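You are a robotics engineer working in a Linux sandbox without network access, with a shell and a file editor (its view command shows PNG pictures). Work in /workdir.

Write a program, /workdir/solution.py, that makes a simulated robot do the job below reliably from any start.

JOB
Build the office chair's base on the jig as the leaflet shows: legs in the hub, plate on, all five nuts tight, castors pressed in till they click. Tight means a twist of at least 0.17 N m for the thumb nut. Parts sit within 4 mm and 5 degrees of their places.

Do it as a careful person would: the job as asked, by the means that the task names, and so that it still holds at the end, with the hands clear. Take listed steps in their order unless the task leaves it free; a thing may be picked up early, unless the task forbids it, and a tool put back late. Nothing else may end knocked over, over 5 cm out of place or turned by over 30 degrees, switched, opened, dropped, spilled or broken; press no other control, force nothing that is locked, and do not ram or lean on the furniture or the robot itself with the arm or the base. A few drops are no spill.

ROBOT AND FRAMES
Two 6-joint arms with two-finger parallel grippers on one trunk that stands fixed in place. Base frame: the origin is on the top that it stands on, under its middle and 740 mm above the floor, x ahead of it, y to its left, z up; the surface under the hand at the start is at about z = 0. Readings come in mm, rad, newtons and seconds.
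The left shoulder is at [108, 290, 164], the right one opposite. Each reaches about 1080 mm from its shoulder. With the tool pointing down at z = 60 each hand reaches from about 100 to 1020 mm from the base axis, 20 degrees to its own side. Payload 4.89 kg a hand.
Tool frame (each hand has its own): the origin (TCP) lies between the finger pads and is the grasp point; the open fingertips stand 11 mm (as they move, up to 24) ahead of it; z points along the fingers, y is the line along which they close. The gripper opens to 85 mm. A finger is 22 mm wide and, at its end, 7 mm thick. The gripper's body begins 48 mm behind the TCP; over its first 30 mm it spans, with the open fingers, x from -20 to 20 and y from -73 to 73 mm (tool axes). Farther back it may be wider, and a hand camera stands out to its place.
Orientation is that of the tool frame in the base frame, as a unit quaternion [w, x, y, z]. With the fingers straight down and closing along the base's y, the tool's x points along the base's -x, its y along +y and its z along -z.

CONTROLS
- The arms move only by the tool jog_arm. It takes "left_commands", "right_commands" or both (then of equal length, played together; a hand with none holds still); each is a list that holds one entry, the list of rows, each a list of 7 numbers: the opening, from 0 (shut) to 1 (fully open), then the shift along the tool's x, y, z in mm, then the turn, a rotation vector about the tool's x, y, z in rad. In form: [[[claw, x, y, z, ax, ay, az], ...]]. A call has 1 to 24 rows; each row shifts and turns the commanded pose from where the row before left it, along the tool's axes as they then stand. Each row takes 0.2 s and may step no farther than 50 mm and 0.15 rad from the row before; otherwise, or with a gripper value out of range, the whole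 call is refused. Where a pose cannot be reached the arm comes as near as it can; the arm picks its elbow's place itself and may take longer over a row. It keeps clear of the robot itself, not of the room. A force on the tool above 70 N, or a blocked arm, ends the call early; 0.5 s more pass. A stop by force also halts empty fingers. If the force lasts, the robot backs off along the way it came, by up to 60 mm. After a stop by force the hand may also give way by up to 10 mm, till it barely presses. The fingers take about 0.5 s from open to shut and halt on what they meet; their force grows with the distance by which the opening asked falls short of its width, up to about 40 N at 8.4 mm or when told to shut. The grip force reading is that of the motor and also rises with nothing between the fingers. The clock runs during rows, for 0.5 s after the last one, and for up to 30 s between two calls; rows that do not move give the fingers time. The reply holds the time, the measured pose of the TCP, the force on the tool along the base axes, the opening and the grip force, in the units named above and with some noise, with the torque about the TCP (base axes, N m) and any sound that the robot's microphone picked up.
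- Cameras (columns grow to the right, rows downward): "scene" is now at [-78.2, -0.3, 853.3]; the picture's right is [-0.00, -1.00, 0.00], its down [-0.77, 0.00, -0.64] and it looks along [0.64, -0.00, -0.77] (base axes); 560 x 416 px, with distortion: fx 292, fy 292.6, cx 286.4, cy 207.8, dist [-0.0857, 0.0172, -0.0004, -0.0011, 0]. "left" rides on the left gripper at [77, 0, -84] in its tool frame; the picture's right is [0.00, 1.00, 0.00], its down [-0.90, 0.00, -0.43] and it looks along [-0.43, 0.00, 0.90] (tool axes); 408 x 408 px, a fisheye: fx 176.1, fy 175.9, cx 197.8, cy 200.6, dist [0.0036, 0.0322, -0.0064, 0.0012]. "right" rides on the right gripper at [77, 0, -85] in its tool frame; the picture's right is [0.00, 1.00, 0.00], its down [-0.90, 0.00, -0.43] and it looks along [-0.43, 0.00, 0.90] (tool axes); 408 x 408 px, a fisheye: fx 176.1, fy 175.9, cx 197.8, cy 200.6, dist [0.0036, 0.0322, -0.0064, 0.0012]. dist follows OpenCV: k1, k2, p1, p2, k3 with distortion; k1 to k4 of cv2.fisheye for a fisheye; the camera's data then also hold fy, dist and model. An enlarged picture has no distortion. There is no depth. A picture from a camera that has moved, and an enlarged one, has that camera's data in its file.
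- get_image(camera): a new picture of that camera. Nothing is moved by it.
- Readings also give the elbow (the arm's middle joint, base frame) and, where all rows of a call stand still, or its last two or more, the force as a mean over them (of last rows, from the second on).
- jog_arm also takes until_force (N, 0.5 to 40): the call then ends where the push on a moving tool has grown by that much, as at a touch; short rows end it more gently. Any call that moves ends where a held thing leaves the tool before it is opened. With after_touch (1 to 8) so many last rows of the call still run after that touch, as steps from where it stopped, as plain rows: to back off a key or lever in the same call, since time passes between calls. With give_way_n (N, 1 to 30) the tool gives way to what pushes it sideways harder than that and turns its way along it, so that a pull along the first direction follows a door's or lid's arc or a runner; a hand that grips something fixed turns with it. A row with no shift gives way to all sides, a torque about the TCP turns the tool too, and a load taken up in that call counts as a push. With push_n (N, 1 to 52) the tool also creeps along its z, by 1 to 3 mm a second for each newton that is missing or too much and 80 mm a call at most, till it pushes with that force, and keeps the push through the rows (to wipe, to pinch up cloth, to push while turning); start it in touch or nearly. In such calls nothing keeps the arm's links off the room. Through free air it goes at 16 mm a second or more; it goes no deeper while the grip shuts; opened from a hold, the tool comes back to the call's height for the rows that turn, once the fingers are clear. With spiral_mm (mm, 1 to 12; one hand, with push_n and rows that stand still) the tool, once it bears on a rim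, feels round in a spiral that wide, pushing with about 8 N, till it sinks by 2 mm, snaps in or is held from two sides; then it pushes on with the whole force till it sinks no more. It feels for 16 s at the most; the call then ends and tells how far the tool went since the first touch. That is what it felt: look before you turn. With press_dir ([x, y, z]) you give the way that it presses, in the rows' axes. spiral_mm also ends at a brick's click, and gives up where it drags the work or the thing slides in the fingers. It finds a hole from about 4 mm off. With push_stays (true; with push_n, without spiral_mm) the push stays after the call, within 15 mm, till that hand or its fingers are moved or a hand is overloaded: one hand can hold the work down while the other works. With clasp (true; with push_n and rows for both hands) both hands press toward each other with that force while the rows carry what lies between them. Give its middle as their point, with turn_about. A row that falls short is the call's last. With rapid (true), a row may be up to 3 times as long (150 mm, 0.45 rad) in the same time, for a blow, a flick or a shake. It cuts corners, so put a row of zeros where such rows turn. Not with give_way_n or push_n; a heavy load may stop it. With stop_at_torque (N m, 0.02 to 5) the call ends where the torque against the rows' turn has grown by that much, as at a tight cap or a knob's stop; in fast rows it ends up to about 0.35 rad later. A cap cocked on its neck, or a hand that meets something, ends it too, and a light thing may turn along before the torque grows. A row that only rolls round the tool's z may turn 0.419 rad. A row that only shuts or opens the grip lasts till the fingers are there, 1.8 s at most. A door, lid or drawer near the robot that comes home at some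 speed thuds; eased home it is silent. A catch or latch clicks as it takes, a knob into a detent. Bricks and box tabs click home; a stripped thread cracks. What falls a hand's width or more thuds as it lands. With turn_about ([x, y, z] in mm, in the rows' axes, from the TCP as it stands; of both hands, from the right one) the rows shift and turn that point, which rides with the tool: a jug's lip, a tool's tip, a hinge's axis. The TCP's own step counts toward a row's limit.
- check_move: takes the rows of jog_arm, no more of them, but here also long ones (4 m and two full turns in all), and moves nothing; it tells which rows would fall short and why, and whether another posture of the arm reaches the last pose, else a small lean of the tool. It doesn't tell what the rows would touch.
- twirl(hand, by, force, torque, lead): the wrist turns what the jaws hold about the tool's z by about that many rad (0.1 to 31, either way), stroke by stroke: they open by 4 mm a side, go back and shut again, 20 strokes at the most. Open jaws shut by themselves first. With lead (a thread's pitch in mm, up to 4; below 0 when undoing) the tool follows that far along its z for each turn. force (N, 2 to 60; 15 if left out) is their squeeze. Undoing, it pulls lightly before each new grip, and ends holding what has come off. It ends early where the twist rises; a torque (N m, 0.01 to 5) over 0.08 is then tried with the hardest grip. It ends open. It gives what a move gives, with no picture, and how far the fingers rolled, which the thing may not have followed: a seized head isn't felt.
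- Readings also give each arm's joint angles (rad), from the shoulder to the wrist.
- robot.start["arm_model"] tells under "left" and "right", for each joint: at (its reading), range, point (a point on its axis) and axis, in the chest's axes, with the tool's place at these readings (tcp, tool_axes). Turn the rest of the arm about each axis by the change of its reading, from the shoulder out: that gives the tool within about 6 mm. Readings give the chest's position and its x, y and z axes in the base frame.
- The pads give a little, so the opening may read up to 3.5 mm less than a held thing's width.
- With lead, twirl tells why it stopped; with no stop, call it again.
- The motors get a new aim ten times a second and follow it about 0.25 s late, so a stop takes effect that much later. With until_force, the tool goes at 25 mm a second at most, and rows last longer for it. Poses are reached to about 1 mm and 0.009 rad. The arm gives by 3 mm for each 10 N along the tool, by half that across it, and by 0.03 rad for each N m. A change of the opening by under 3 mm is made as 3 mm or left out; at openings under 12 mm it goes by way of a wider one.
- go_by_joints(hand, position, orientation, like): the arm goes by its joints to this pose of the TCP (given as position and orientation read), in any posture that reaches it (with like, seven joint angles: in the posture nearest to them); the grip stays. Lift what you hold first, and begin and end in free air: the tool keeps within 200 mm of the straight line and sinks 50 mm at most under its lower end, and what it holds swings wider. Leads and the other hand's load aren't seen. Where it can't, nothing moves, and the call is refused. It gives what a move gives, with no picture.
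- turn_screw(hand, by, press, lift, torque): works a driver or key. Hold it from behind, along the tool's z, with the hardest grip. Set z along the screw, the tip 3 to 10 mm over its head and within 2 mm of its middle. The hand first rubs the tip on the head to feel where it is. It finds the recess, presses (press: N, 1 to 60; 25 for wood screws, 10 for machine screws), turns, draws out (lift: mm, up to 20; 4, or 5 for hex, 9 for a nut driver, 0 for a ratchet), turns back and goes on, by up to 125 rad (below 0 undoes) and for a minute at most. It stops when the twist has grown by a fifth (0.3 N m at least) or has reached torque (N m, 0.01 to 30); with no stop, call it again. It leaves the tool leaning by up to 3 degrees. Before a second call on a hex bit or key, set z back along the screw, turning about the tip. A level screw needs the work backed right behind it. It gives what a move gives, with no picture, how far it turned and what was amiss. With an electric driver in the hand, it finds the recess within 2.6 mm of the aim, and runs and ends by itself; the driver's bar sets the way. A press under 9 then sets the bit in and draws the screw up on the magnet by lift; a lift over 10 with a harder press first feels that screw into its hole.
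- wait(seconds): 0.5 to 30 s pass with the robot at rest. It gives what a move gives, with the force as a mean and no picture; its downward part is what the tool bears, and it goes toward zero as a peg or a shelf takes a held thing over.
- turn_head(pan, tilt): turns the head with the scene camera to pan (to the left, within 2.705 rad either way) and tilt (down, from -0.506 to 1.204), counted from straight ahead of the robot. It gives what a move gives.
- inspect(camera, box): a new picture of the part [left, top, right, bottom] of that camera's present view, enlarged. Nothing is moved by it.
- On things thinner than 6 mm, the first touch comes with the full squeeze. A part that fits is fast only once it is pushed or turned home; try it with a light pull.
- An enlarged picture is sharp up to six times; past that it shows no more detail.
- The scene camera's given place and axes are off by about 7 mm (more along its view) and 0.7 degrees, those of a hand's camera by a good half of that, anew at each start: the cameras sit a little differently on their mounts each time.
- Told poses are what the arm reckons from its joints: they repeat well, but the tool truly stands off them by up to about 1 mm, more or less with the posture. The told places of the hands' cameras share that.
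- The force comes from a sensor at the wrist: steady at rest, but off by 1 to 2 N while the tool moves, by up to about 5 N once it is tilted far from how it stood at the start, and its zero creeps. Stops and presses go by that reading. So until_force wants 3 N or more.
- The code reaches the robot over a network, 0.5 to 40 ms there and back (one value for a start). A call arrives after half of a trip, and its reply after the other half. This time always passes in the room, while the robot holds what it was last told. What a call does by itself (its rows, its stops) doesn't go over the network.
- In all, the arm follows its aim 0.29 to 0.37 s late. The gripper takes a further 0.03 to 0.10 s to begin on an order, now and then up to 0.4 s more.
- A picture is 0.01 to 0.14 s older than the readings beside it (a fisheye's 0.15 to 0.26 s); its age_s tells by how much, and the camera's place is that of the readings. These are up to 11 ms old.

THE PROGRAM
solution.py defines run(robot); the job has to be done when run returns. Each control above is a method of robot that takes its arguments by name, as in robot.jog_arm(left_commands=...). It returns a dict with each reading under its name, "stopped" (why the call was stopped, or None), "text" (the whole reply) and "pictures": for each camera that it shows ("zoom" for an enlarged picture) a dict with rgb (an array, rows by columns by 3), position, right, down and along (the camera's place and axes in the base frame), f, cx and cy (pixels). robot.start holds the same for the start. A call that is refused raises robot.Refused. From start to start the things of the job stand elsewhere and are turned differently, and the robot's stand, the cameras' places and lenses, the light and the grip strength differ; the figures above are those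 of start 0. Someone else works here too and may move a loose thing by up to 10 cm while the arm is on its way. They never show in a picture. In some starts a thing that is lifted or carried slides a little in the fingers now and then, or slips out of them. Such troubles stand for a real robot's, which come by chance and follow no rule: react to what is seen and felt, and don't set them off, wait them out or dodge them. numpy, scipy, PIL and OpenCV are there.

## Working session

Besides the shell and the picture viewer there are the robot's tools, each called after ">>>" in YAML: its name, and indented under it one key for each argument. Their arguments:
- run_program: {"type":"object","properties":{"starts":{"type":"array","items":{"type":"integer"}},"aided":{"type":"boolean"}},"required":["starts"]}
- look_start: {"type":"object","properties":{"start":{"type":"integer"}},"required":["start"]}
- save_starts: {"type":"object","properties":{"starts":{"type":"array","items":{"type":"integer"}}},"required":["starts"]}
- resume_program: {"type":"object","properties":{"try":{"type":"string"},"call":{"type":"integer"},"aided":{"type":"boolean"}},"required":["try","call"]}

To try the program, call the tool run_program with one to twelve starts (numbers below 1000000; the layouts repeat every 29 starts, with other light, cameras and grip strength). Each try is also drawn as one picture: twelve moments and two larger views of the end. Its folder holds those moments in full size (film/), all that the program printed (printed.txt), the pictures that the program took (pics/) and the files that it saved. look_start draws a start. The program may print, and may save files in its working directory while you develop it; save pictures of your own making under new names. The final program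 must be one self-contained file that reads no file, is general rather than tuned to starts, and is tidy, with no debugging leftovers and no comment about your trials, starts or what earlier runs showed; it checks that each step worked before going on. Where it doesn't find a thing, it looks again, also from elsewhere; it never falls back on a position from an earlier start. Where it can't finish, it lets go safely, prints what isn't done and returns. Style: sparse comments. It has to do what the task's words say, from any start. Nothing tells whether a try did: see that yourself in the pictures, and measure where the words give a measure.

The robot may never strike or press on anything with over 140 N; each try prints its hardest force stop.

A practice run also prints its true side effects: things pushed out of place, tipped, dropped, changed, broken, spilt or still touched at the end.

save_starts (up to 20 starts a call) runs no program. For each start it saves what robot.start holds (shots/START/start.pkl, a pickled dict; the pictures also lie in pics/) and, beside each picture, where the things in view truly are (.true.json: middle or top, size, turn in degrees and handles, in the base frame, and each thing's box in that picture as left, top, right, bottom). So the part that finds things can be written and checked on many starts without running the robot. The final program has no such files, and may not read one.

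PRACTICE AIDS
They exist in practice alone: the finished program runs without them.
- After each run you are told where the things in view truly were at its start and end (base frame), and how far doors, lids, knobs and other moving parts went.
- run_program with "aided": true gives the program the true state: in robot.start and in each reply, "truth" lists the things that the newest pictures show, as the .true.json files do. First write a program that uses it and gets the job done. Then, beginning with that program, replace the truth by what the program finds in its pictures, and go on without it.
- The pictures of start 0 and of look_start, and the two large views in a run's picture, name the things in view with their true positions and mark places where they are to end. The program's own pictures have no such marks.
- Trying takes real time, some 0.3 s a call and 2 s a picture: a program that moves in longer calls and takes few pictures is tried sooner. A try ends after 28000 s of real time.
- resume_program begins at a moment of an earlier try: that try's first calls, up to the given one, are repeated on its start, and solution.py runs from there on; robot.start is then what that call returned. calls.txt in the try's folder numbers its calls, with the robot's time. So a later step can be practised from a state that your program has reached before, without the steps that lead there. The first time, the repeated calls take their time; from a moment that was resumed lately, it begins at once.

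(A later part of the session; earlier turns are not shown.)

>>> run_program:
  starts: [2,4,5,7,8,9,10,11,12,13,15,17]
  aided: true

```text
start 2: the program ran to its end; ended at 1929 s after 609 calls; force stops 0; side effects: none; picture: runs/039_start2/film.png
truly, at the start (base frame, mm): base leg middle [740.0, -356.0, 17.0], turned 90.0 degrees; base leg middle [660.0, -356.0, 17.0], turned 90.0 degrees; base leg middle [580.0, -356.0, 17.0], turned 90.0 degrees; base leg middle [500.0, -356.0, 17.0], turned 90.0 degrees; base leg middle [420.0, -356.0, 17.0], turned 90.0 degrees; clamp plate middle [752.0, 520.0, 9.0], turned -90.0 degrees; twin-wheel castor middle [829.0, 226.0, 24.0], turned 91.0 degrees; thumb nut middle [358.0, 335.0, 11.0], turned 17.0 degrees; twin-wheel castor middle [455.0, 252.0, 24.0], turned -99.0 degrees; thumb nut middle [604.0, 460.0, 11.0], turned -121.0 degrees; twin-wheel castor middle [589.0, 282.0, 24.0], turned -135.0 degrees; thumb nut middle [591.0, 538.0, 11.0], turned 74.0 degrees; twin-wheel castor middle [591.0, 634.0, 24.0], turned 2.0 degrees; thumb nut middle [365.0, 260.0, 11.0], turned -81.0 degrees; twin-wheel castor middle [461.0, 495.0, 24.0], turned -125.0 degrees; thumb nut middle [417.0, 313.0, 11.0], turned -89.0 degrees
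truly, at the end (base frame, mm): base leg middle [489.0, -45.0, 51.0], turned -145.0 degrees; base leg middle [490.0, 135.0, 51.0], turned 144.0 degrees; base leg middle [662.0, -103.0, 51.0], turned -72.0 degrees; base leg middle [663.0, 191.0, 51.0], turned 72.0 degrees; base leg middle [770.0, 44.0, 51.0], turned 0.0 degrees; clamp plate middle [615.0, 44.0, 71.0], turned -126.0 degrees; twin-wheel castor middle [393.0, -113.0, 102.0], turned -144.0 degrees; thumb nut middle [558.0, 45.0, 76.0], turned -35.0 degrees; twin-wheel castor middle [394.0, 204.0, 102.0], turned 144.0 degrees; thumb nut middle [597.0, 99.0, 76.0], turned 158.0 degrees; twin-wheel castor middle [700.0, 303.0, 102.0], turned 72.0 degrees; thumb nut middle [661.0, 11.0, 76.0], turned 63.0 degrees; twin-wheel castor middle [888.0, 44.0, 102.0], turned 0.0 degrees; thumb nut middle [597.0, -9.0, 76.0], turned -139.0 degrees; twin-wheel castor middle [698.0, -215.0, 102.0], turned -72.0 degrees; thumb nut middle [661.0, 78.0, 76.0], turned 5.0 degrees
The base is built.

start 4: the program ran to its end; ended at 2043 s after 669 calls; force stops 0; side effects: none; picture: runs/039_start4/film.png
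truly, at the start (base frame, mm): base leg middle [840.0, -406.0, 17.0], turned 90.0 degrees; base leg middle [760.0, -406.0, 17.0], turned 90.0 degrees; base leg middle [680.0, -406.0, 17.0], turned 90.0 degrees; base leg middle [600.0, -406.0, 17.0], turned 90.0 degrees; base leg middle [520.0, -406.0, 17.0], turned 90.0 degrees; clamp plate middle [898.0, 506.0, 9.0], turned 75.0 degrees; twin-wheel castor middle [924.0, 172.0, 24.0], turned 83.0 degrees; thumb nut middle [677.0, 390.0, 11.0], turned 164.0 degrees; twin-wheel castor middle [742.0, 469.0, 24.0], turned 103.0 degrees; thumb nut middle [569.0, 274.0, 11.0], turned 95.0 degrees; twin-wheel castor middle [815.0, 291.0, 24.0], turned 48.0 degrees; thumb nut middle [512.0, 185.0, 11.0], turned -160.0 degrees; twin-wheel castor middle [350.0, 299.0, 24.0], turned -127.0 degrees; thumb nut middle [961.0, 274.0, 11.0], turned -106.0 degrees; twin-wheel castor middle [463.0, 457.0, 24.0], turned 4.0 degrees; thumb nut middle [616.0, 209.0, 11.0], turned -125.0 degrees
truly, at the end (base frame, mm): base leg middle [590.0, -96.0, 51.0], turned -144.0 degrees; base leg middle [591.0, 86.0, 51.0], turned 144.0 degrees; base leg middle [763.0, -151.0, 51.0], turned -72.0 degrees; base leg middle [869.0, -6.0, 51.0], turned 0.0 degrees; base leg middle [763.0, 141.0, 51.0], turned 72.0 degrees; clamp plate middle [716.0, -5.0, 71.0], turned 18.0 degrees; twin-wheel castor middle [495.0, 155.0, 102.0], turned 144.0 degrees; thumb nut middle [658.0, -5.0, 76.0], turned -38.0 degrees; twin-wheel castor middle [987.0, -8.0, 102.0], turned -3.0 degrees; thumb nut middle [761.0, 29.0, 76.0], turned -37.0 degrees; twin-wheel castor middle [800.0, 253.0, 102.0], turned 72.0 degrees; thumb nut middle [761.0, -39.0, 76.0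], turned -159.0 degrees; twin-wheel castor middle [495.0, -165.0, 102.0], turned -144.0 degrees; thumb nut middle [697.0, 49.0, 76.0], turned 134.0 degrees; twin-wheel castor middle [799.0, -264.0, 102.0], turned -72.0 degrees; thumb nut middle [697.0, -59.0, 76.0], turned 157.0 degrees
thumb nut 3: the thumb nut is no longer where it was
thumb nut 4: the fingers did not close well on the thumb nut
The base is built.

start 5: the program ran to its end; ended at 1902 s after 613 calls; force stops 0; side effects: none; picture: runs/039_start5/film.png
truly, at the start (base frame, mm): base leg middle [790.0, -456.0, 17.0], turned 90.0 degrees; base leg middle [710.0, -456.0, 17.0], turned 90.0 degrees; base leg middle [630.0, -456.0, 17.0], turned 90.0 degrees; base leg middle [550.0, -456.0, 17.0], turned 90.0 degrees; base leg middle [470.0, -456.0, 17.0], turned 90.0 degrees; clamp plate middle [840.0, 441.0, 9.0], turned 81.0 degrees; twin-wheel castor middle [885.0, 120.0, 24.0], turned 106.0 degrees; thumb nut middle [878.0, 227.0, 11.0], turned 12.0 degrees; twin-wheel castor middle [668.0, 227.0, 24.0], turned 96.0 degrees; thumb nut middle [478.0, 373.0, 11.0], turned -9.0 degrees; twin-wheel castor middle [333.0, 333.0, 24.0], turned 157.0 degrees; thumb nut middle [434.0, 129.0, 11.0], turned -89.0 degrees; twin-wheel castor middle [385.0, 212.0, 24.0], turned 129.0 degrees; thumb nut middle [519.0, 222.0, 11.0], turned 151.0 degrees; twin-wheel castor middle [682.0, 527.0, 24.0], turned -90.0 degrees; thumb nut middle [545.0, 347.0, 11.0], turned -129.0 degrees
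truly, at the end (base frame, mm): base leg middle [713.0, -201.0, 51.0], turned -72.0 degrees; base leg middle [541.0, 36.0, 51.0], turned 144.0 degrees; base leg middle [540.0, -146.0, 51.0], turned -144.0 degrees; base leg middle [819.0, -56.0, 51.0], turned 0.0 degrees; base leg middle [711.0, 92.0, 51.0], turned 73.0 degrees; clamp plate middle [665.0, -56.0, 71.0], turned 18.0 degrees; twin-wheel castor middle [445.0, 105.0, 102.0], turned 144.0 degrees; thumb nut middle [647.0, -109.0, 76.0], turned -21.0 degrees; twin-wheel castor middle [445.0, -215.0, 102.0], turned -144.0 degrees; thumb nut middle [711.0, -22.0, 76.0], turned -140.0 degrees; twin-wheel castor middle [750.0, -314.0, 102.0], turned -72.0 degrees; thumb nut middle [711.0, -89.0, 76.0], turned -115.0 degrees; twin-wheel castor middle [747.0, 204.0, 102.0], turned 72.0 degrees; thumb nut middle [608.0, -55.0, 76.0], turned -44.0 degrees; twin-wheel castor middle [937.0, -58.0, 102.0], turned -5.0 degrees; thumb nut middle [647.0, -1.0, 76.0], turned 99.0 degrees
castor 3: the castor has rolled between the fingers
The base is built.

start 7: the program ran to its end; ended at 2074 s after 685 calls; force stops 0; side effects: none; picture: runs/039_start7/film.png
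truly, at the start (base frame, mm): base leg middle [890.0, -406.0, 17.0], turned 90.0 degrees; base leg middle [810.0, -406.0, 17.0], turned 90.0 degrees; base leg middle [730.0, -406.0, 17.0], turned 90.0 degrees; base leg middle [650.0, -406.0, 17.0], turned 90.0 degrees; base leg middle [570.0, -406.0, 17.0], turned 90.0 degrees; clamp plate middle [950.0, 518.0, 9.0], turned 160.0 degrees; twin-wheel castor middle [933.0, 180.0, 24.0], turned 60.0 degrees; thumb nut middle [616.0, 438.0, 11.0], turned 172.0 degrees; twin-wheel castor middle [953.0, 283.0, 24.0], turned -155.0 degrees; thumb nut middle [438.0, 293.0, 11.0], turned -120.0 degrees; twin-wheel castor middle [641.0, 208.0, 24.0], turned -164.0 degrees; thumb nut middle [979.0, 379.0, 11.0], turned 106.0 degrees; twin-wheel castor middle [710.0, 463.0, 24.0], turned -148.0 degrees; thumb nut middle [494.0, 471.0, 11.0], turned 153.0 degrees; twin-wheel castor middle [724.0, 583.0, 24.0], turned 126.0 degrees; thumb nut middle [715.0, 258.0, 11.0], turned 135.0 degrees
truly, at the end (base frame, mm): base leg middle [641.0, -97.0, 51.0], turned -144.0 degrees; base leg middle [813.0, -151.0, 51.0], turned -72.0 degrees; base leg middle [920.0, -6.0, 51.0], turned 0.0 degrees; base leg middle [641.0, 86.0, 51.0], turned 144.0 degrees; base leg middle [813.0, 141.0, 51.0], turned 72.0 degrees; clamp plate middle [765.0, -4.0, 71.0], turned 162.0 degrees; twin-wheel castor middle [546.0, 156.0, 102.0], turned 144.0 degrees; thumb nut middle [811.0, -39.0, 76.0], turned 69.0 degrees; twin-wheel castor middle [546.0, -167.0, 102.0], turned -143.0 degrees; thumb nut middle [811.0, 28.0, 76.0], turned -90.0 degrees; twin-wheel castor middle [1038.0, -9.0, 102.0], turned -5.0 degrees; thumb nut middle [747.0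, -59.0, 76.0], turned 162.0 degrees; twin-wheel castor middle [850.0, 253.0, 102.0], turned 72.0 degrees; thumb nut middle [747.0, 49.0, 76.0], turned 65.0 degrees; twin-wheel castor middle [850.0, -264.0, 102.0], turned -72.0 degrees; thumb nut middle [708.0, -5.0, 76.0], turned -32.0 degrees
leg 3: the thumb nut is no longer where it was
The base is built.

start 8: the program ran to its end; ended at 1964 s after 626 calls; force stops 0; side effects: none; picture: runs/039_start8/film.png
truly, at the start (base frame, mm): base leg middle [790.0, -456.0, 17.0], turned 90.0 degrees; base leg middle [710.0, -456.0, 17.0], turned 90.0 degrees; base leg middle [630.0, -456.0, 17.0], turned 90.0 degrees; base leg middle [550.0, -456.0, 17.0], turned 90.0 degrees; base leg middle [470.0, -456.0, 17.0], turned 90.0 degrees; clamp plate middle [831.0, 428.0, 9.0], turned -127.0 degrees; twin-wheel castor middle [885.0, 95.0, 24.0], turned 51.0 degrees; thumb nut middle [688.0, 226.0, 11.0], turned -108.0 degrees; twin-wheel castor middle [902.0, 237.0, 24.0], turned -154.0 degrees; thumb nut middle [420.0, 381.0, 11.0], turned 127.0 degrees; twin-wheel castor middle [528.0, 400.0, 24.0], turned -177.0 degrees; thumb nut middle [433.0, 74.0, 11.0], turned -136.0 degrees; twin-wheel castor middle [580.0, 527.0, 24.0], turned 8.0 degrees; thumb nut middle [554.0, 150.0, 11.0], turned 103.0 degrees; twin-wheel castor middle [469.0, 150.0, 24.0], turned -99.0 degrees; thumb nut middle [604.0, 440.0, 11.0], turned 80.0 degrees
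truly, at the end (base frame, mm): base leg middle [713.0, -201.0, 51.0], turned -72.0 degrees; base leg middle [541.0, 36.0, 51.0], turned 144.0 degrees; base leg middle [541.0, -146.0, 51.0], turned -144.0 degrees; base leg middle [713.0, 91.0, 51.0], turned 72.0 degrees; base leg middle [820.0, -55.0, 51.0], turned 0.0 degrees; clamp plate middle [665.0, -55.0, 71.0], turned -126.0 degrees; twin-wheel castor middle [445.0, -215.0, 102.0], turned -144.0 degrees; thumb nut middle [711.0, -89.0, 76.0], turned 71.0 degrees; twin-wheel castor middle [750.0, -313.0, 102.0], turned -72.0 degrees; thumb nut middle [647.0, -109.0, 76.0], turned 156.0 degrees; twin-wheel castor middle [938.0, -59.0, 102.0], turned -9.0 degrees; thumb nut middle [711.0, -21.0, 76.0], turned -81.0 degrees; twin-wheel castor middle [750.0, 204.0, 102.0], turned 72.0 degrees; thumb nut middle [608.0, -55.0, 76.0], turned 61.0 degrees; twin-wheel castor middle [446.0, 106.0, 102.0], turned 144.0 degrees; thumb nut middle [647.0, -1.0, 76.0], turned 57.0 degrees
thumb nut 1: the fingers did not close well on the thumb nut
The base is built.

start 9: the program ran to its end; ended at 2064 s after 655 calls; force stops 0; side effects: none; picture: runs/039_start9/film.png
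truly, at the start (base frame, mm): base leg middle [840.0, -356.0, 17.0], turned 90.0 degrees; base leg middle [760.0, -356.0, 17.0], turned 90.0 degrees; base leg middle [680.0, -356.0, 17.0], turned 90.0 degrees; base leg middle [600.0, -356.0, 17.0], turned 90.0 degrees; base leg middle [520.0, -356.0, 17.0], turned 90.0 degrees; clamp plate middle [805.0, 553.0, 9.0], turned -43.0 degrees; twin-wheel castor middle [776.0, 327.0, 24.0], turned 118.0 degrees; thumb nut middle [477.0, 268.0, 11.0], turned -68.0 degrees; twin-wheel castor middle [533.0, 436.0, 24.0], turned 54.0 degrees; thumb nut middle [631.0, 498.0, 11.0], turned 28.0 degrees; twin-wheel castor middle [850.0, 317.0, 24.0], turned 123.0 degrees; thumb nut middle [649.0, 566.0, 11.0], turned 26.0 degrees; twin-wheel castor middle [409.0, 523.0, 24.0], turned -141.0 degrees; thumb nut middle [437.0, 335.0, 11.0], turned -139.0 degrees; twin-wheel castor middle [628.0, 285.0, 24.0], turned 52.0 degrees; thumb nut middle [717.0, 327.0, 11.0], turned -147.0 degrees
truly, at the end (base frame, mm): base leg middle [591.0, -46.0, 51.0], turned -144.0 degrees; base leg middle [591.0, 136.0, 51.0], turned 144.0 degrees; base leg middle [764.0, -101.0, 51.0], turned -72.0 degrees; base leg middle [869.0, 45.0, 51.0], turned 0.0 degrees; base leg middle [763.0, 192.0, 51.0], turned 72.0 degrees; clamp plate middle [715.0, 45.0, 71.0], turned -54.0 degrees; twin-wheel castor middle [801.0, -213.0, 102.0], turned -72.0 degrees; thumb nut middle [658.0, 45.0, 76.0], turned -166.0 degrees; twin-wheel castor middle [496.0, -116.0, 102.0], turned -143.0 degrees; thumb nut middle [761.0, 11.0, 76.0], turned -131.0 degrees; twin-wheel castor middle [495.0, 205.0, 102.0], turned 144.0 degrees; thumb nut middle [697.0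, 99.0, 76.0], turned -39.0 degrees; twin-wheel castor middle [987.0, 42.0, 102.0], turned -9.0 degrees; thumb nut middle [697.0, -9.0, 76.0], turned -59.0 degrees; twin-wheel castor middle [800.0, 304.0, 102.0], turned 72.0 degrees; thumb nut middle [761.0, 79.0, 76.0], turned 88.0 degrees
The base is built.

start 10: the program ran to its end; ended at 2067 s after 670 calls; force stops 0; side effects: none; picture: runs/039_start10/film.png
truly, at the start (base frame, mm): base leg middle [790.0, -356.0, 17.0], turned 90.0 degrees; base leg middle [710.0, -356.0, 17.0], turned 90.0 degrees; base leg middle [630.0, -356.0, 17.0], turned 90.0 degrees; base leg middle [550.0, -356.0, 17.0], turned 90.0 degrees; base leg middle [470.0, -356.0, 17.0], turned 90.0 degrees; clamp plate middle [826.0, 599.0, 9.0], turned 143.0 degrees; twin-wheel castor middle [863.0, 446.0, 24.0], turned -90.0 degrees; thumb nut middle [463.0, 518.0, 11.0], turned -89.0 degrees; twin-wheel castor middle [565.0, 220.0, 27.0], turned -91.0 degrees; thumb nut middle [560.0, 594.0, 11.0], turned 162.0 degrees; twin-wheel castor middle [789.0, 224.0, 27.0], turned -157.0 degrees; thumb nut middle [580.0, 498.0, 11.0], turned 171.0 degrees; twin-wheel castor middle [565.0, 433.0, 24.0], turned -78.0 degrees; thumb nut middle [467.0, 449.0, 11.0], turned 103.0 degrees; twin-wheel castor middle [472.0, 311.0, 24.0], turned -147.0 degrees; thumb nut middle [774.0, 454.0, 11.0], turned -70.0 degrees
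truly, at the end (base frame, mm): base leg middle [541.0, -46.0, 51.0], turned -144.0 degrees; base leg middle [540.0, 135.0, 51.0], turned 144.0 degrees; base leg middle [713.0, -101.0, 51.0], turned -72.0 degrees; base leg middle [712.0, 192.0, 51.0], turned 72.0 degrees; base leg middle [819.0, 44.0, 51.0], turned 0.0 degrees; clamp plate middle [665.0, 45.0, 71.0], turned 89.0 degrees; twin-wheel castor middle [445.0, -116.0, 102.0], turned -144.0 degrees; thumb nut middle [608.0, 45.0, 75.0], turned -94.0 degrees; twin-wheel castor middle [937.0, 44.0, 102.0], turned 0.0 degrees; thumb nut middle [711.0, 12.0, 75.0], turned 129.0 degrees; twin-wheel castor middle [750.0, -214.0, 102.0], turned -72.0 degrees; thumb nut middle [647.0, -9.0, 75.0], turned 112.0 degrees; twin-wheel castor middle [444.0, 204.0, 102.0], turned 144.0 degrees; thumb nut middle [647.0, 99.0, 76.0], turned -154.0 degrees; twin-wheel castor middle [748.0, 304.0, 102.0], turned 72.0 degrees; thumb nut middle [711.0, 79.0, 75.0], turned -37.0 degrees
clamp plate: the fingers did not close well on the clamp plate
The base is built.

start 11: the program ran to its end; ended at 1963 s after 644 calls; force stops 0; side effects: none; picture: runs/039_start11/film.png
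truly, at the start (base frame, mm): base leg middle [790.0, -356.0, 17.0], turned 90.0 degrees; base leg middle [710.0, -356.0, 17.0], turned 90.0 degrees; base leg middle [630.0, -356.0, 17.0], turned 90.0 degrees; base leg middle [550.0, -356.0, 17.0], turned 90.0 degrees; base leg middle [470.0, -356.0, 17.0], turned 90.0 degrees; clamp plate middle [817.0, 573.0, 9.0], turned -168.0 degrees; twin-wheel castor middle [583.0, 315.0, 24.0], turned 30.0 degrees; thumb nut middle [380.0, 547.0, 11.0], turned -165.0 degrees; twin-wheel castor middle [658.0, 468.0, 24.0], turned -171.0 degrees; thumb nut middle [536.0, 467.0, 11.0], turned -109.0 degrees; twin-wheel castor middle [886.0, 317.0, 24.0], turned 83.0 degrees; thumb nut middle [521.0, 547.0, 11.0], turned 151.0 degrees; twin-wheel castor middle [475.0, 254.0, 24.0], turned -158.0 degrees; thumb nut middle [676.0, 319.0, 11.0], turned -122.0 degrees; twin-wheel castor middle [475.0, 361.0, 41.0], turned 132.0 degrees; thumb nut middle [648.0, 554.0, 11.0], turned -52.0 degrees
truly, at the end (base frame, mm): base leg middle [713.0, -101.0, 51.0], turned -72.0 degrees; base leg middle [540.0, -46.0, 51.0], turned -144.0 degrees; base leg middle [712.0, 192.0, 51.0], turned 72.0 degrees; base leg middle [540.0, 135.0, 51.0], turned 144.0 degrees; base leg middle [819.0, 44.0, 51.0], turned 0.0 degrees; clamp plate middle [665.0, 45.0, 71.0], turned 162.0 degrees; twin-wheel castor middle [444.0, -115.0, 102.0], turned -144.0 degrees; thumb nut middle [711.0, 11.0, 76.0], turned 63.0 degrees; twin-wheel castor middle [748.0, 304.0, 102.0], turned 72.0 degrees; thumb nut middle [608.0, 45.0, 76.0], turned 2.0 degrees; twin-wheel castor middle [444.0, 204.0, 102.0], turned 144.0 degrees; thumb nut middle [711.0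, 79.0, 76.0], turned 156.0 degrees; twin-wheel castor middle [749.0, -214.0, 102.0], turned -72.0 degrees; thumb nut middle [647.0, 99.0, 76.0], turned 99.0 degrees; twin-wheel castor middle [937.0, 44.0, 102.0], turned 0.0 degrees; thumb nut middle [647.0, -9.0, 76.0], turned -121.0 degrees
leg 4: the right arm was stopped: stopped in row 10 (right hand): the held thing left the tool; the commanded pose is now the measured one
The base is built.

start 12: the program ran to its end; ended at 2330 s after 843 calls; force stops 0; side effects: none; picture: runs/039_start12/film.png
truly, at the start (base frame, mm): base leg middle [840.0, -506.0, 17.0], turned 90.0 degrees; base leg middle [760.0, -506.0, 17.0], turned 90.0 degrees; base leg middle [680.0, -506.0, 17.0], turned 90.0 degrees; base leg middle [600.0, -506.0, 17.0], turned 90.0 degrees; base leg middle [520.0, -506.0, 17.0], turned 90.0 degrees; clamp plate middle [840.0, 465.0, 9.0], turned -77.0 degrees; twin-wheel castor middle [556.0, 168.0, 24.0], turned 148.0 degrees; thumb nut middle [911.0, 242.0, 11.0], turned -84.0 degrees; twin-wheel castor middle [918.0, 325.0, 24.0], turned 39.0 degrees; thumb nut middle [490.0, 379.0, 11.0], turned -62.0 degrees; twin-wheel castor middle [930.0, 46.0, 24.0], turned 156.0 degrees; thumb nut middle [666.0, 298.0, 11.0], turned -60.0 degrees; twin-wheel castor middle [746.0, 160.0, 24.0], turned -54.0 degrees; thumb nut middle [429.0, 140.0, 11.0], turned -55.0 degrees; twin-wheel castor middle [376.0, 251.0, 24.0], turned 72.0 degrees; thumb nut middle [620.0, 380.0, 11.0], turned -73.0 degrees
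truly, at the end (base frame, mm): base leg middle [591.0, -14.0, 51.0], turned 144.0 degrees; base leg middle [591.0, -196.0, 51.0], turned -144.0 degrees; base leg middle [763.0, -251.0, 51.0], turned -72.0 degrees; base leg middle [869.0, -106.0, 51.0], turned 0.0 degrees; base leg middle [763.0, 41.0, 51.0], turned 72.0 degrees; clamp plate middle [715.0, -105.0, 71.0], turned -126.0 degrees; twin-wheel castor middle [496.0, -266.0, 102.0], turned -144.0 degrees; thumb nut middle [697.0, -51.0, 76.0], turned -122.0 degrees; twin-wheel castor middle [496.0, 56.0, 102.0], turned 144.0 degrees; thumb nut middle [761.0, -72.0, 76.0], turned -176.0 degrees; twin-wheel castor middle [799.0, 153.0, 102.0], turned 72.0 degrees; thumb nut middle [658.0, -105.0, 76.0], turned -166.0 degrees; twin-wheel castor middle [800.0, -363.0, 102.0], turned -72.0 degrees; thumb nut middle [761.0, -139.0, 76.0], turned 106.0 degrees; twin-wheel castor middle [987.0, -106.0, 102.0], turned 0.0 degrees; thumb nut middle [697.0, -159.0, 76.0], turned 124.0 degrees
thumb nut 2: the thumb nut does not catch the thread
thumb nut 5: the thumb nut has slid too far in the fingers
The base is built.

start 13: the program ran to its end; ended at 4612 s after 1767 calls; force stops 0; side effects: none; picture: runs/039_start13/film.png
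truly, at the start (base frame, mm): base leg middle [740.0, -506.0, 17.0], turned 90.0 degrees; base leg middle [660.0, -506.0, 17.0], turned 90.0 degrees; base leg middle [580.0, -506.0, 17.0], turned 90.0 degrees; base leg middle [500.0, -506.0, 17.0], turned 90.0 degrees; base leg middle [420.0, -506.0, 17.0], turned 90.0 degrees; clamp plate middle [750.0, 401.0, 9.0], turned -171.0 degrees; twin-wheel castor middle [625.0, 164.0, 24.0], turned 67.0 degrees; thumb nut middle [847.0, 238.0, 11.0], turned 9.0 degrees; twin-wheel castor middle [759.0, 133.0, 24.0], turned 23.0 degrees; thumb nut middle [588.0, 391.0, 11.0], turned 121.0 degrees; twin-wheel castor middle [262.0, 342.0, 24.0], turned -136.0 degrees; thumb nut middle [312.0, 183.0, 11.0], turned 48.0 degrees; twin-wheel castor middle [458.0, 92.0, 24.0], turned -144.0 degrees; thumb nut middle [377.0, 166.0, 11.0], turned -57.0 degrees; twin-wheel castor middle [449.0, 404.0, 24.0], turned -4.0 degrees; thumb nut middle [449.0, 281.0, 11.0], turned 124.0 degrees
truly, at the end (base frame, mm): base leg middle [770.0, -105.0, 51.0], turned 0.0 degrees; base leg middle [490.0, -196.0, 51.0], turned -144.0 degrees; base leg middle [490.0, -15.0, 51.0], turned 144.0 degrees; base leg middle [663.0, -253.0, 51.0], turned -72.0 degrees; base leg middle [663.0, 41.0, 51.0], turned 72.0 degrees; clamp plate middle [616.0, -105.0, 71.0], turned 162.0 degrees; twin-wheel castor middle [625.0, 164.0, 24.0], turned 67.0 degrees; thumb nut middle [661.0, -139.0, 76.0], turned 162.0 degrees; twin-wheel castor middle [759.0, 133.0, 24.0], turned 23.0 degrees; thumb nut middle [661.0, -72.0, 76.0], turned 37.0 degrees; twin-wheel castor middle [262.0, 342.0, 24.0], turned -136.0 degrees; thumb nut middle [597.0, -51.0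, 76.0], turned -156.0 degrees; twin-wheel castor middle [458.0, 92.0, 24.0], turned -144.0 degrees; thumb nut middle [508.0, 403.0, 11.0], turned -46.0 degrees; twin-wheel castor middle [449.0, 404.0, 24.0], turned -4.0 degrees; thumb nut middle [558.0, -105.0, 76.0], turned -171.0 degrees
leg 2: the right arm was stopped: stopped in row 5 (right hand): the held thing left the tool; the commanded pose is now the measured one
leg 3: the left arm was stopped: stopped in row 14 (left hand): the held thing left the tool; the commanded pose is now the measured one
leg 5: the right arm was stopped: stopped in row 15 (right hand): the held thing left the tool; the commanded pose is now the measured one
thumb nut 5: no thumb nut could be brought to its seat
thumb nut 5: no thumb nut could be brought to its seat
thumb nut 5: no thumb nut could be brought to its seat
thumb nut 5: no thumb nut could be brought to its seat
thumb nut 5: no thumb nut could be brought to its seat
thumb nut 5: no thumb nut could be brought to its seat
thumb nut 5: no thumb nut could be brought to its seat
thumb nut 5: no thumb nut could be brought to its seat
thumb nut 5: no thumb nut could be brought to its seat
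thumb nut 5: no thumb nut could be brought to its seat
thumb nut 5: no thumb nut could be brought to its seat
thumb nut 5: no thumb nut could be brought to its seat
Not done: thumb nut 5, castor 1, castor 2, castor 3, castor 4, castor 5

start 15: the program ran to its end; ended at 1874 s after 595 calls; force stops 0; side effects: none; picture: runs/039_start15/film.png
truly, at the start (base frame, mm): base leg middle [740.0, -406.0, 17.0], turned 90.0 degrees; base leg middle [660.0, -406.0, 17.0], turned 90.0 degrees; base leg middle [580.0, -406.0, 17.0], turned 90.0 degrees; base leg middle [500.0, -406.0, 17.0], turned 90.0 degrees; base leg middle [420.0, -406.0, 17.0], turned 90.0 degrees; clamp plate middle [753.0, 496.0, 9.0], turned 146.0 degrees; twin-wheel castor middle [801.0, 248.0, 24.0], turned -62.0 degrees; thumb nut middle [298.0, 331.0, 11.0], turned -91.0 degrees; twin-wheel castor middle [592.0, 427.0, 24.0], turned 25.0 degrees; thumb nut middle [396.0, 443.0, 11.0], turned -22.0 degrees; twin-wheel castor middle [528.0, 235.0, 24.0], turned 94.0 degrees; thumb nut middle [601.0, 248.0, 11.0], turned 76.0 degrees; twin-wheel castor middle [666.0, 267.0, 24.0], turned 118.0 degrees; thumb nut middle [478.0, 511.0, 11.0], turned -103.0 degrees; twin-wheel castor middle [416.0, 195.0, 24.0], turned -169.0 degrees; thumb nut middle [352.0, 440.0, 11.0], turned -87.0 degrees
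truly, at the end (base frame, mm): base leg middle [663.0, -152.0, 51.0], turned -72.0 degrees; base leg middle [663.0, 141.0, 51.0], turned 72.0 degrees; base leg middle [490.0, -96.0, 51.0], turned -144.0 degrees; base leg middle [490.0, 85.0, 51.0], turned 144.0 degrees; base leg middle [769.0, -5.0, 51.0], turned 0.0 degrees; clamp plate middle [615.0, -4.0, 71.0], turned 90.0 degrees; twin-wheel castor middle [394.0, 154.0, 102.0], turned 144.0 degrees; thumb nut middle [597.0, 49.0, 76.0], turned -140.0 degrees; twin-wheel castor middle [700.0, -264.0, 102.0], turned -72.0 degrees; thumb nut middle [558.0, -5.0, 76.0], turned -35.0 degrees; twin-wheel castor middle [394.0, -166.0, 102.0], turned -144.0 degrees; thumb nut middle [597.0, -59.0, 76.0], turned -146.0 degrees; twin-wheel castor middle [700.0, 253.0, 102.0], turned 72.0 degrees; thumb nut middle [661.0, 28.0, 76.0], turned 130.0 degrees; twin-wheel castor middle [887.0, -6.0, 102.0], turned 0.0 degrees; thumb nut middle [661.0, -39.0, 76.0], turned -111.0 degrees
The base is built.

start 17: the program ran to its end; ended at 2219 s after 757 calls; force stops 0; side effects: none; picture: runs/039_start17/film.png
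truly, at the start (base frame, mm): base leg middle [840.0, -356.0, 17.0], turned 90.0 degrees; base leg middle [760.0, -356.0, 17.0], turned 90.0 degrees; base leg middle [680.0, -356.0, 17.0], turned 90.0 degrees; base leg middle [600.0, -356.0, 17.0], turned 90.0 degrees; base leg middle [520.0, -356.0, 17.0], turned 90.0 degrees; clamp plate middle [873.0, 539.0, 9.0], turned 155.0 degrees; twin-wheel castor middle [897.0, 164.0, 27.0], turned -135.0 degrees; thumb nut middle [878.0, 338.0, 11.0], turned -14.0 degrees; twin-wheel castor middle [916.0, 287.0, 24.0], turned 18.0 degrees; thumb nut middle [666.0, 308.0, 11.0], turned 108.0 degrees; twin-wheel castor middle [606.0, 229.0, 27.0], turned -109.0 degrees; thumb nut middle [924.0, 406.0, 11.0], turned -146.0 degrees; twin-wheel castor middle [580.0, 504.0, 24.0], turned -38.0 degrees; thumb nut middle [686.0, 583.0, 11.0], turned 4.0 degrees; twin-wheel castor middle [830.0, 301.0, 24.0], turned -84.0 degrees; thumb nut middle [538.0, 247.0, 11.0], turned 164.0 degrees
truly, at the end (base frame, mm): base leg middle [763.0, -102.0, 51.0], turned -72.0 degrees; base leg middle [590.0, -46.0, 51.0], turned -144.0 degrees; base leg middle [870.0, 45.0, 51.0], turned 0.0 degrees; base leg middle [591.0, 136.0, 51.0], turned 143.0 degrees; base leg middle [763.0, 191.0, 51.0], turned 72.0 degrees; clamp plate middle [716.0, 45.0, 71.0], turned 90.0 degrees; twin-wheel castor middle [800.0, -214.0, 102.0], turned -72.0 degrees; thumb nut middle [697.0, -9.0, 76.0], turned 161.0 degrees; twin-wheel castor middle [496.0, 207.0, 102.0], turned 144.0 degrees; thumb nut middle [658.0, 45.0, 76.0], turned -40.0 degrees; twin-wheel castor middle [988.0, 44.0, 102.0], turned -3.0 degrees; thumb nut middle [697.0, 99.0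, 76.0], turned -61.0 degrees; twin-wheel castor middle [495.0, -116.0, 102.0], turned -144.0 degrees; thumb nut middle [761.0, 78.0, 76.0], turned 103.0 degrees; twin-wheel castor middle [800.0, 303.0, 102.0], turned 72.0 degrees; thumb nut middle [761.0, 11.0, 76.0], turned -31.0 degrees
thumb nut 1: the thumb nut does not catch the thread
thumb nut 3: the fingers did not close well on the thumb nut
The base is built.
```

```bash
cd /workdir/dev && awk '/== thumb nut 5/{f=1} f' ../runs/039_start13/log.txt | cut -c1-230 | head -50; grep -c . ../runs/039_start13/log.txt; grep -n "thumb nut" ../runs/039_start13/log.txt | grep -n "recognise\|take" | cut -c1-200 | head -30
```

```text
== thumb nut 5 call 407 t=1393.5 real 1385 missing [0, 0, 1, 0]
  look_at #407 [ 525.5 -105.4    0. ] 280
  look_at #410 [ 765.5 -106.3    0. ] 280
  look_at #412 [ 524.6 -345.4    0. ] 280
  look_at #415 [ 764.6 -346.3    0. ] 280
  look_at #419 [526.3 134.6   0. ] 280
    recognise thumb nut [424] -> [506.7 400.7   0.1] ypr [43.4  3.2  0.2] 0.59 9 | est-true [-0.8 -1.9 -0.5] yaw -46.0 tilt 60 0.4s
    study nut [428, 430] [-0.7 -0.1 -2.2  0.9  0.1 -0.7] 0.29 -17 | est-true [-1.5 -2.  -2.7] yaw -46.0 tilt 60
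    recognise thumb nut [428, 430] -> [509.7 400.   22.1] ypr [ 161.    -7.2 -177.2] 0.35 -18 | est-true [ 0.4 -3.   0.7] yaw -46.0 tilt 60 1.0s
  look_at #430 [ 525.5 -105.4    0. ] 280
  look_at #434 [ 765.5 -106.3    0. ] 280
  look_at #436 [ 524.6 -345.4    0. ] 280
  look_at #438 [ 764.6 -346.3    0. ] 280
  look_at #442 [526.3 134.6   0. ] 280
    recognise thumb nut [447] -> [506.5 401.4  -0. ] ypr [125.    0.6   0. ] 0.51 4 | est-true [-1.5 -1.5 -0.5] yaw -46.0 tilt 60 0.3s
    study nut [451, 453] [-0.6 -1.3 -4.  -2.2  1.5 -5.3] 0.39 -8 | est-true [-2.1 -2.8 -4.5] yaw -46.0 tilt 60
    recognise thumb nut [451, 453] -> [508.7 403.9  -1.2] ypr [-50.6  -0.6   2.3] 0.41 -4 | est-true [ 0.3  0.7 -1.7] yaw -46.0 tilt 60 0.7s
  look_at #453 [ 525.5 -105.4    0. ] 280
  look_at #456 [ 765.5 -106.3    0. ] 280
  look_at #458 [ 524.6 -345.4    0. ] 280
  look_at #460 [ 764.6 -346.3    0. ] 280
  look_at #464 [526.3 134.6   0. ] 280
    recognise thumb nut [469] -> [503.5 400.7   0.3] ypr [154.8  -8.7   5.5] 0.62 9 | est-true [-2.6 -2.1 -0.3] yaw -46.0 tilt 60 0.4s
    study nut [472, 474] [-0.   1.4  0.3 -6.9 -2.4 -0.8] 0.33 -15 | est-true [-2.7 -0.7 -0.1] yaw -46.0 tilt 60
    recognise thumb nut [472, 474] -> [509.6 400.3  22.4] ypr [  73.9    3.2 -173.3] 0.33 -20 | est-true [ 0.3 -2.9  0.9] yaw -46.0 tilt 60 2.7s
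  look_at #474 [ 525.5 -105.4    0. ] 280
  look_at #477 [ 765.5 -106.3    0. ] 280
  look_at #479 [ 524.6 -345.4    0. ] 280
  look_at #481 [ 764.6 -346.3    0. ] 280
  look_at #485 [526.3 134.6   0. ] 280
    recognise thumb nut [490] -> [508.8 398.6   0.1] ypr [-6.8 -5.3  4.7] 0.54 2 | est-true [-0.2 -5.1 -0.4] yaw -46.0 tilt 60 0.3s
    study nut [493, 495] [-2.2  1.8  2.6 -6.9  2.6 -3.3] 0.29 -19 | est-true [-2.4 -3.4  2.2] yaw -46.0 tilt 60
    recognise thumb nut [493, 495] -> [506.  400.5  -3.4] ypr [-58.6  -0.3   1.5] 0.39 -7 | est-true [-2.3 -2.6 -3.9] yaw -46.0 tilt 60 1.5s
  look_at #495 [ 525.5 -105.4    0. ] 280
  look_at #498 [ 765.5 -106.3    0. ] 280
  look_at #500 [ 524.6 -345.4    0. ] 280
  look_at #502 [ 764.6 -346.3    0. ] 280
  look_at #506 [526.3 134.6   0. ] 280
    recognise thumb nut [511] -> [506.4 402.3  -0.2] ypr [-154.7   -1.1   -2.7] 0.45 -1 | est-true [-1.2 -1.1 -0.7] yaw -46.0 tilt 60 1.5s
  look_at #511 [ 285.5 -104.6    0. ] 280
  look_at #516 [766.3 133.7   0. ] 280
    recognise thumb nut [520] -> [500.5 416.1  11.9] ypr [-134.3  -83.1 -107. ] 0.55 6 | est-true [-2.4  3.9  0.6] yaw -46.0 tilt 60 0.3s
    study nut [523, 525] [-0.9 -0.9 -1.6  0.  -9.2  5.2] 0.37 -16 | est-true [-3.3  3.  -1. ] yaw -46.0 tilt 60
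    recognise thumb nut [523, 525] -> [509.  402.2  -2.9] ypr [92.6  9.1 -2.7] 0.43 -5 | est-true [ 0.5  0.8 -3.5] yaw -46.0 tilt 60 1.1s
thumb nut 5: no thumb nut could be brought to its seat
  look_at #525 [ 525.5 -105.4    0. ] 280
  look_at #528 [ 765.5 -106.3    0. ] 280
  look_at #530 [ 524.6 -345.4    0. ] 280
  look_at #532 [ 764.6 -346.3    0. ] 280
  look_at #536 [526.3 134.6   0. ] 280
807
1:33:    recognise thumb nut [65] -> [310.3 183.7  -0.5] ypr [-64.6   0.5  -0.9] 0.97 30 | est-true [-1.5  0.6 -1. ] yaw 48.0 tilt 0 2.3s
2:34:    recognise thumb nut [66] -> [448.5 281.9  -0.2] ypr [-123.9   -0.2   -1.1] 0.93 29 | est-true [-0.3  0.8 -0.7] yaw 124.0 tilt 0 2.6s
3:35:    recognise thumb nut [67] -> [375.8 167.5  -0.6] ypr [-168.3    0.1   -1.2] 0.90 25 | est-true [-1.2  1.3 -1.1] yaw -57.0 tilt 0 2.7s
4:36:    recognise thumb nut [68] -> [588.2 393.1  -0.3] ypr [99.2 -1.   0.3] 0.87 25 | est-true [ 0.3  1.9 -0.8] yaw 121.0 tilt 0 2.4s
5:37:    recognise thumb nut [69] -> [847.5 237.7  -0.4] ypr [-13.7  -0.4  -0.3] 0.93 28 | est-true [ 0.4 -0.2 -0.9] yaw 9.0 tilt 0 2.7s
7:87:    recognise thumb nut [138, 140] -> [376.6 165.3  -0.9] ypr [-79.1  -3.3   0.3] 0.67 21 | est-true [-0.6 -0.1 -1.4] yaw -57.0 tilt 0 0.8s
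8:88:  take #140 left thumb nut at [376.4 165.9   9.6] cost 0.4 w 24 g [-0.  -0.  31.7] ypr [-157.5    0.  -180. ] to table [538.1 475.2   0. ] ypr [0. 0. 0.]
9:96:    recognise thumb nut [149] -> [509.2 407.    0.3] ypr [148.5   5.7  -5.7] 0.54 4 | est-true [-0.2  3.7 -0.3] yaw -46.0 tilt 60 1.0s
11:167:    recognise thumb nut [267, 269] -> [588.  389.9  -0.8] ypr [-36.2  -1.4  -1.9] 0.72 27 | est-true [-0.1 -0.6 -1.4] yaw 121.0 tilt 0 0.6s
12:168:  take #269 left thumb nut at [587.9 390.4   9.6] cost 0.3 w 24 g [ 0.  -0.  31.7] ypr [112.5   0.  180. ] to seat [661.9 -72.2  70.3] ypr [65.8  0.   0. ]
14:197:    recognise thumb nut [301, 303] -> [449.  279.5  -1.2] ypr [-78.8  -2.2   0.1] 0.75 29 | est-true [-0.1 -1.2 -1.7] yaw 124.0 tilt 0 0.8s
15:198:  take #303 left thumb nut at [448.9 279.8   9.3] cost 0.4 w 24 g [-0.  -0.  31.7] ypr [-157.5    0.  -180. ] to seat [ 558.2 -105.6   70.3] ypr [179.8   0.    0. ]
17:228:    recognise thumb nut [334, 336] -> [846.3 238.3  -0.7] ypr [-148.6   -1.5   -2.2] 0.71 26 | est-true [-0.2  0.  -1.2] yaw 9.0 tilt 0 0.7s
18:229:  take #336 left thumb nut at [846.8 238.    9.8] cost 0.2 w 24 g [ 0.  -0.  31.7] ypr [ 157.5    0.  -180. ] to seat [ 661.7 -139.6   70.3] ypr [-36.2   0.    0. ]
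20:271:    recognise thumb nut [368, 370] -> [508.5 404.7   0.2] ypr [89.4 -5.5 -1.9] 0.45 -0 | est-true [ 0.1  0.7 -0.4] yaw -46.0 tilt 60 0.7s
21:273:    recognise thumb nut [373, 375] -> [311.8 182.2  -1.2] ypr [-109.2    0.3    1.2] 0.85 41 | est-true [-0.4 -0.8 -1.7] yaw 48.0 tilt 0 0.7s
22:274:  take #375 left thumb nut at [311.6 182.2   9.3] cost 3.4 w 24 g [-12.9   5.3  31.6] ypr [-22.5 -40.  180. ] to seat [597.9 -51.2  70.3] ypr [-117.2    0.     0. ]
24:308:    recognise thumb nut [424] -> [506.7 400.7   0.1] ypr [43.4  3.2  0.2] 0.59 9 | est-true [-0.8 -1.9 -0.5] yaw -46.0 tilt 60 0.4s
25:310:    recognise thumb nut [428, 430] -> [509.7 400.   22.1] ypr [ 161.    -7.2 -177.2] 0.35 -18 | est-true [ 0.4 -3.   0.7] yaw -46.0 tilt 60 1.0s
26:316:    recognise thumb nut [447] -> [506.5 401.4  -0. ] ypr [125.    0.6   0. ] 0.51 4 | est-true [-1.5 -1.5 -0.5] yaw -46.0 tilt 60 0.3s
27:318:    recognise thumb nut [451, 453] -> [508.7 403.9  -1.2] ypr [-50.6  -0.6   2.3] 0.41 -4 | est-true [ 0.3  0.7 -1.7] yaw -46.0 tilt 60 0.7s
28:324:    recognise thumb nut [469] -> [503.5 400.7   0.3] ypr [154.8  -8.7   5.5] 0.62 9 | est-true [-2.6 -2.1 -0.3] yaw -46.0 tilt 60 0.4s
29:326:    recognise thumb nut [472, 474] -> [509.6 400.3  22.4] ypr [  73.9    3.2 -173.3] 0.33 -20 | est-true [ 0.3 -2.9  0.9] yaw -46.0 tilt 60 2.7s
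30:332:    recognise thumb nut [490] -> [508.8 398.6   0.1] ypr [-6.8 -5.3  4.7] 0.54 2 | est-true [-0.2 -5.1 -0.4] yaw -46.0 tilt 60 0.3s
31:334:    recognise thumb nut [493, 495] -> [506.  400.5  -3.4] ypr [-58.6  -0.3   1.5] 0.39 -7 | est-true [-2.3 -2.6 -3.9] yaw -46.0 tilt 60 1.5s
32:340:    recognise thumb nut [511] -> [506.4 402.3  -0.2] ypr [-154.7   -1.1   -2.7] 0.45 -1 | est-true [-1.2 -1.1 -0.7] yaw -46.0 tilt 60 1.5s
33:343:    recognise thumb nut [520] -> [500.5 416.1  11.9] ypr [-134.3  -83.1 -107. ] 0.55 6 | est-true [-2.4  3.9  0.6] yaw -46.0 tilt 60 0.3s
34:345:    recognise thumb nut [523, 525] -> [509.  402.2  -2.9] ypr [92.6  9.1 -2.7] 0.43 -5 | est-true [ 0.5  0.8 -3.5] yaw -46.0 tilt 60 1.1s
36:352:    recognise thumb nut [541] -> [506.6 401.1  -0.2] ypr [177.6  -2.5   0.6] 0.61 10 | est-true [-0.9 -1.8 -0.7] yaw -46.0 tilt 60 0.6s
37:354:    recognise thumb nut [544, 546] -> [506.5 401.2  -2. ] ypr [110.9  -0.6  -3.3] 0.39 -7 | est-true [-2.  -2.1 -2.5] yaw -46.0 tilt 60 1.5s
```

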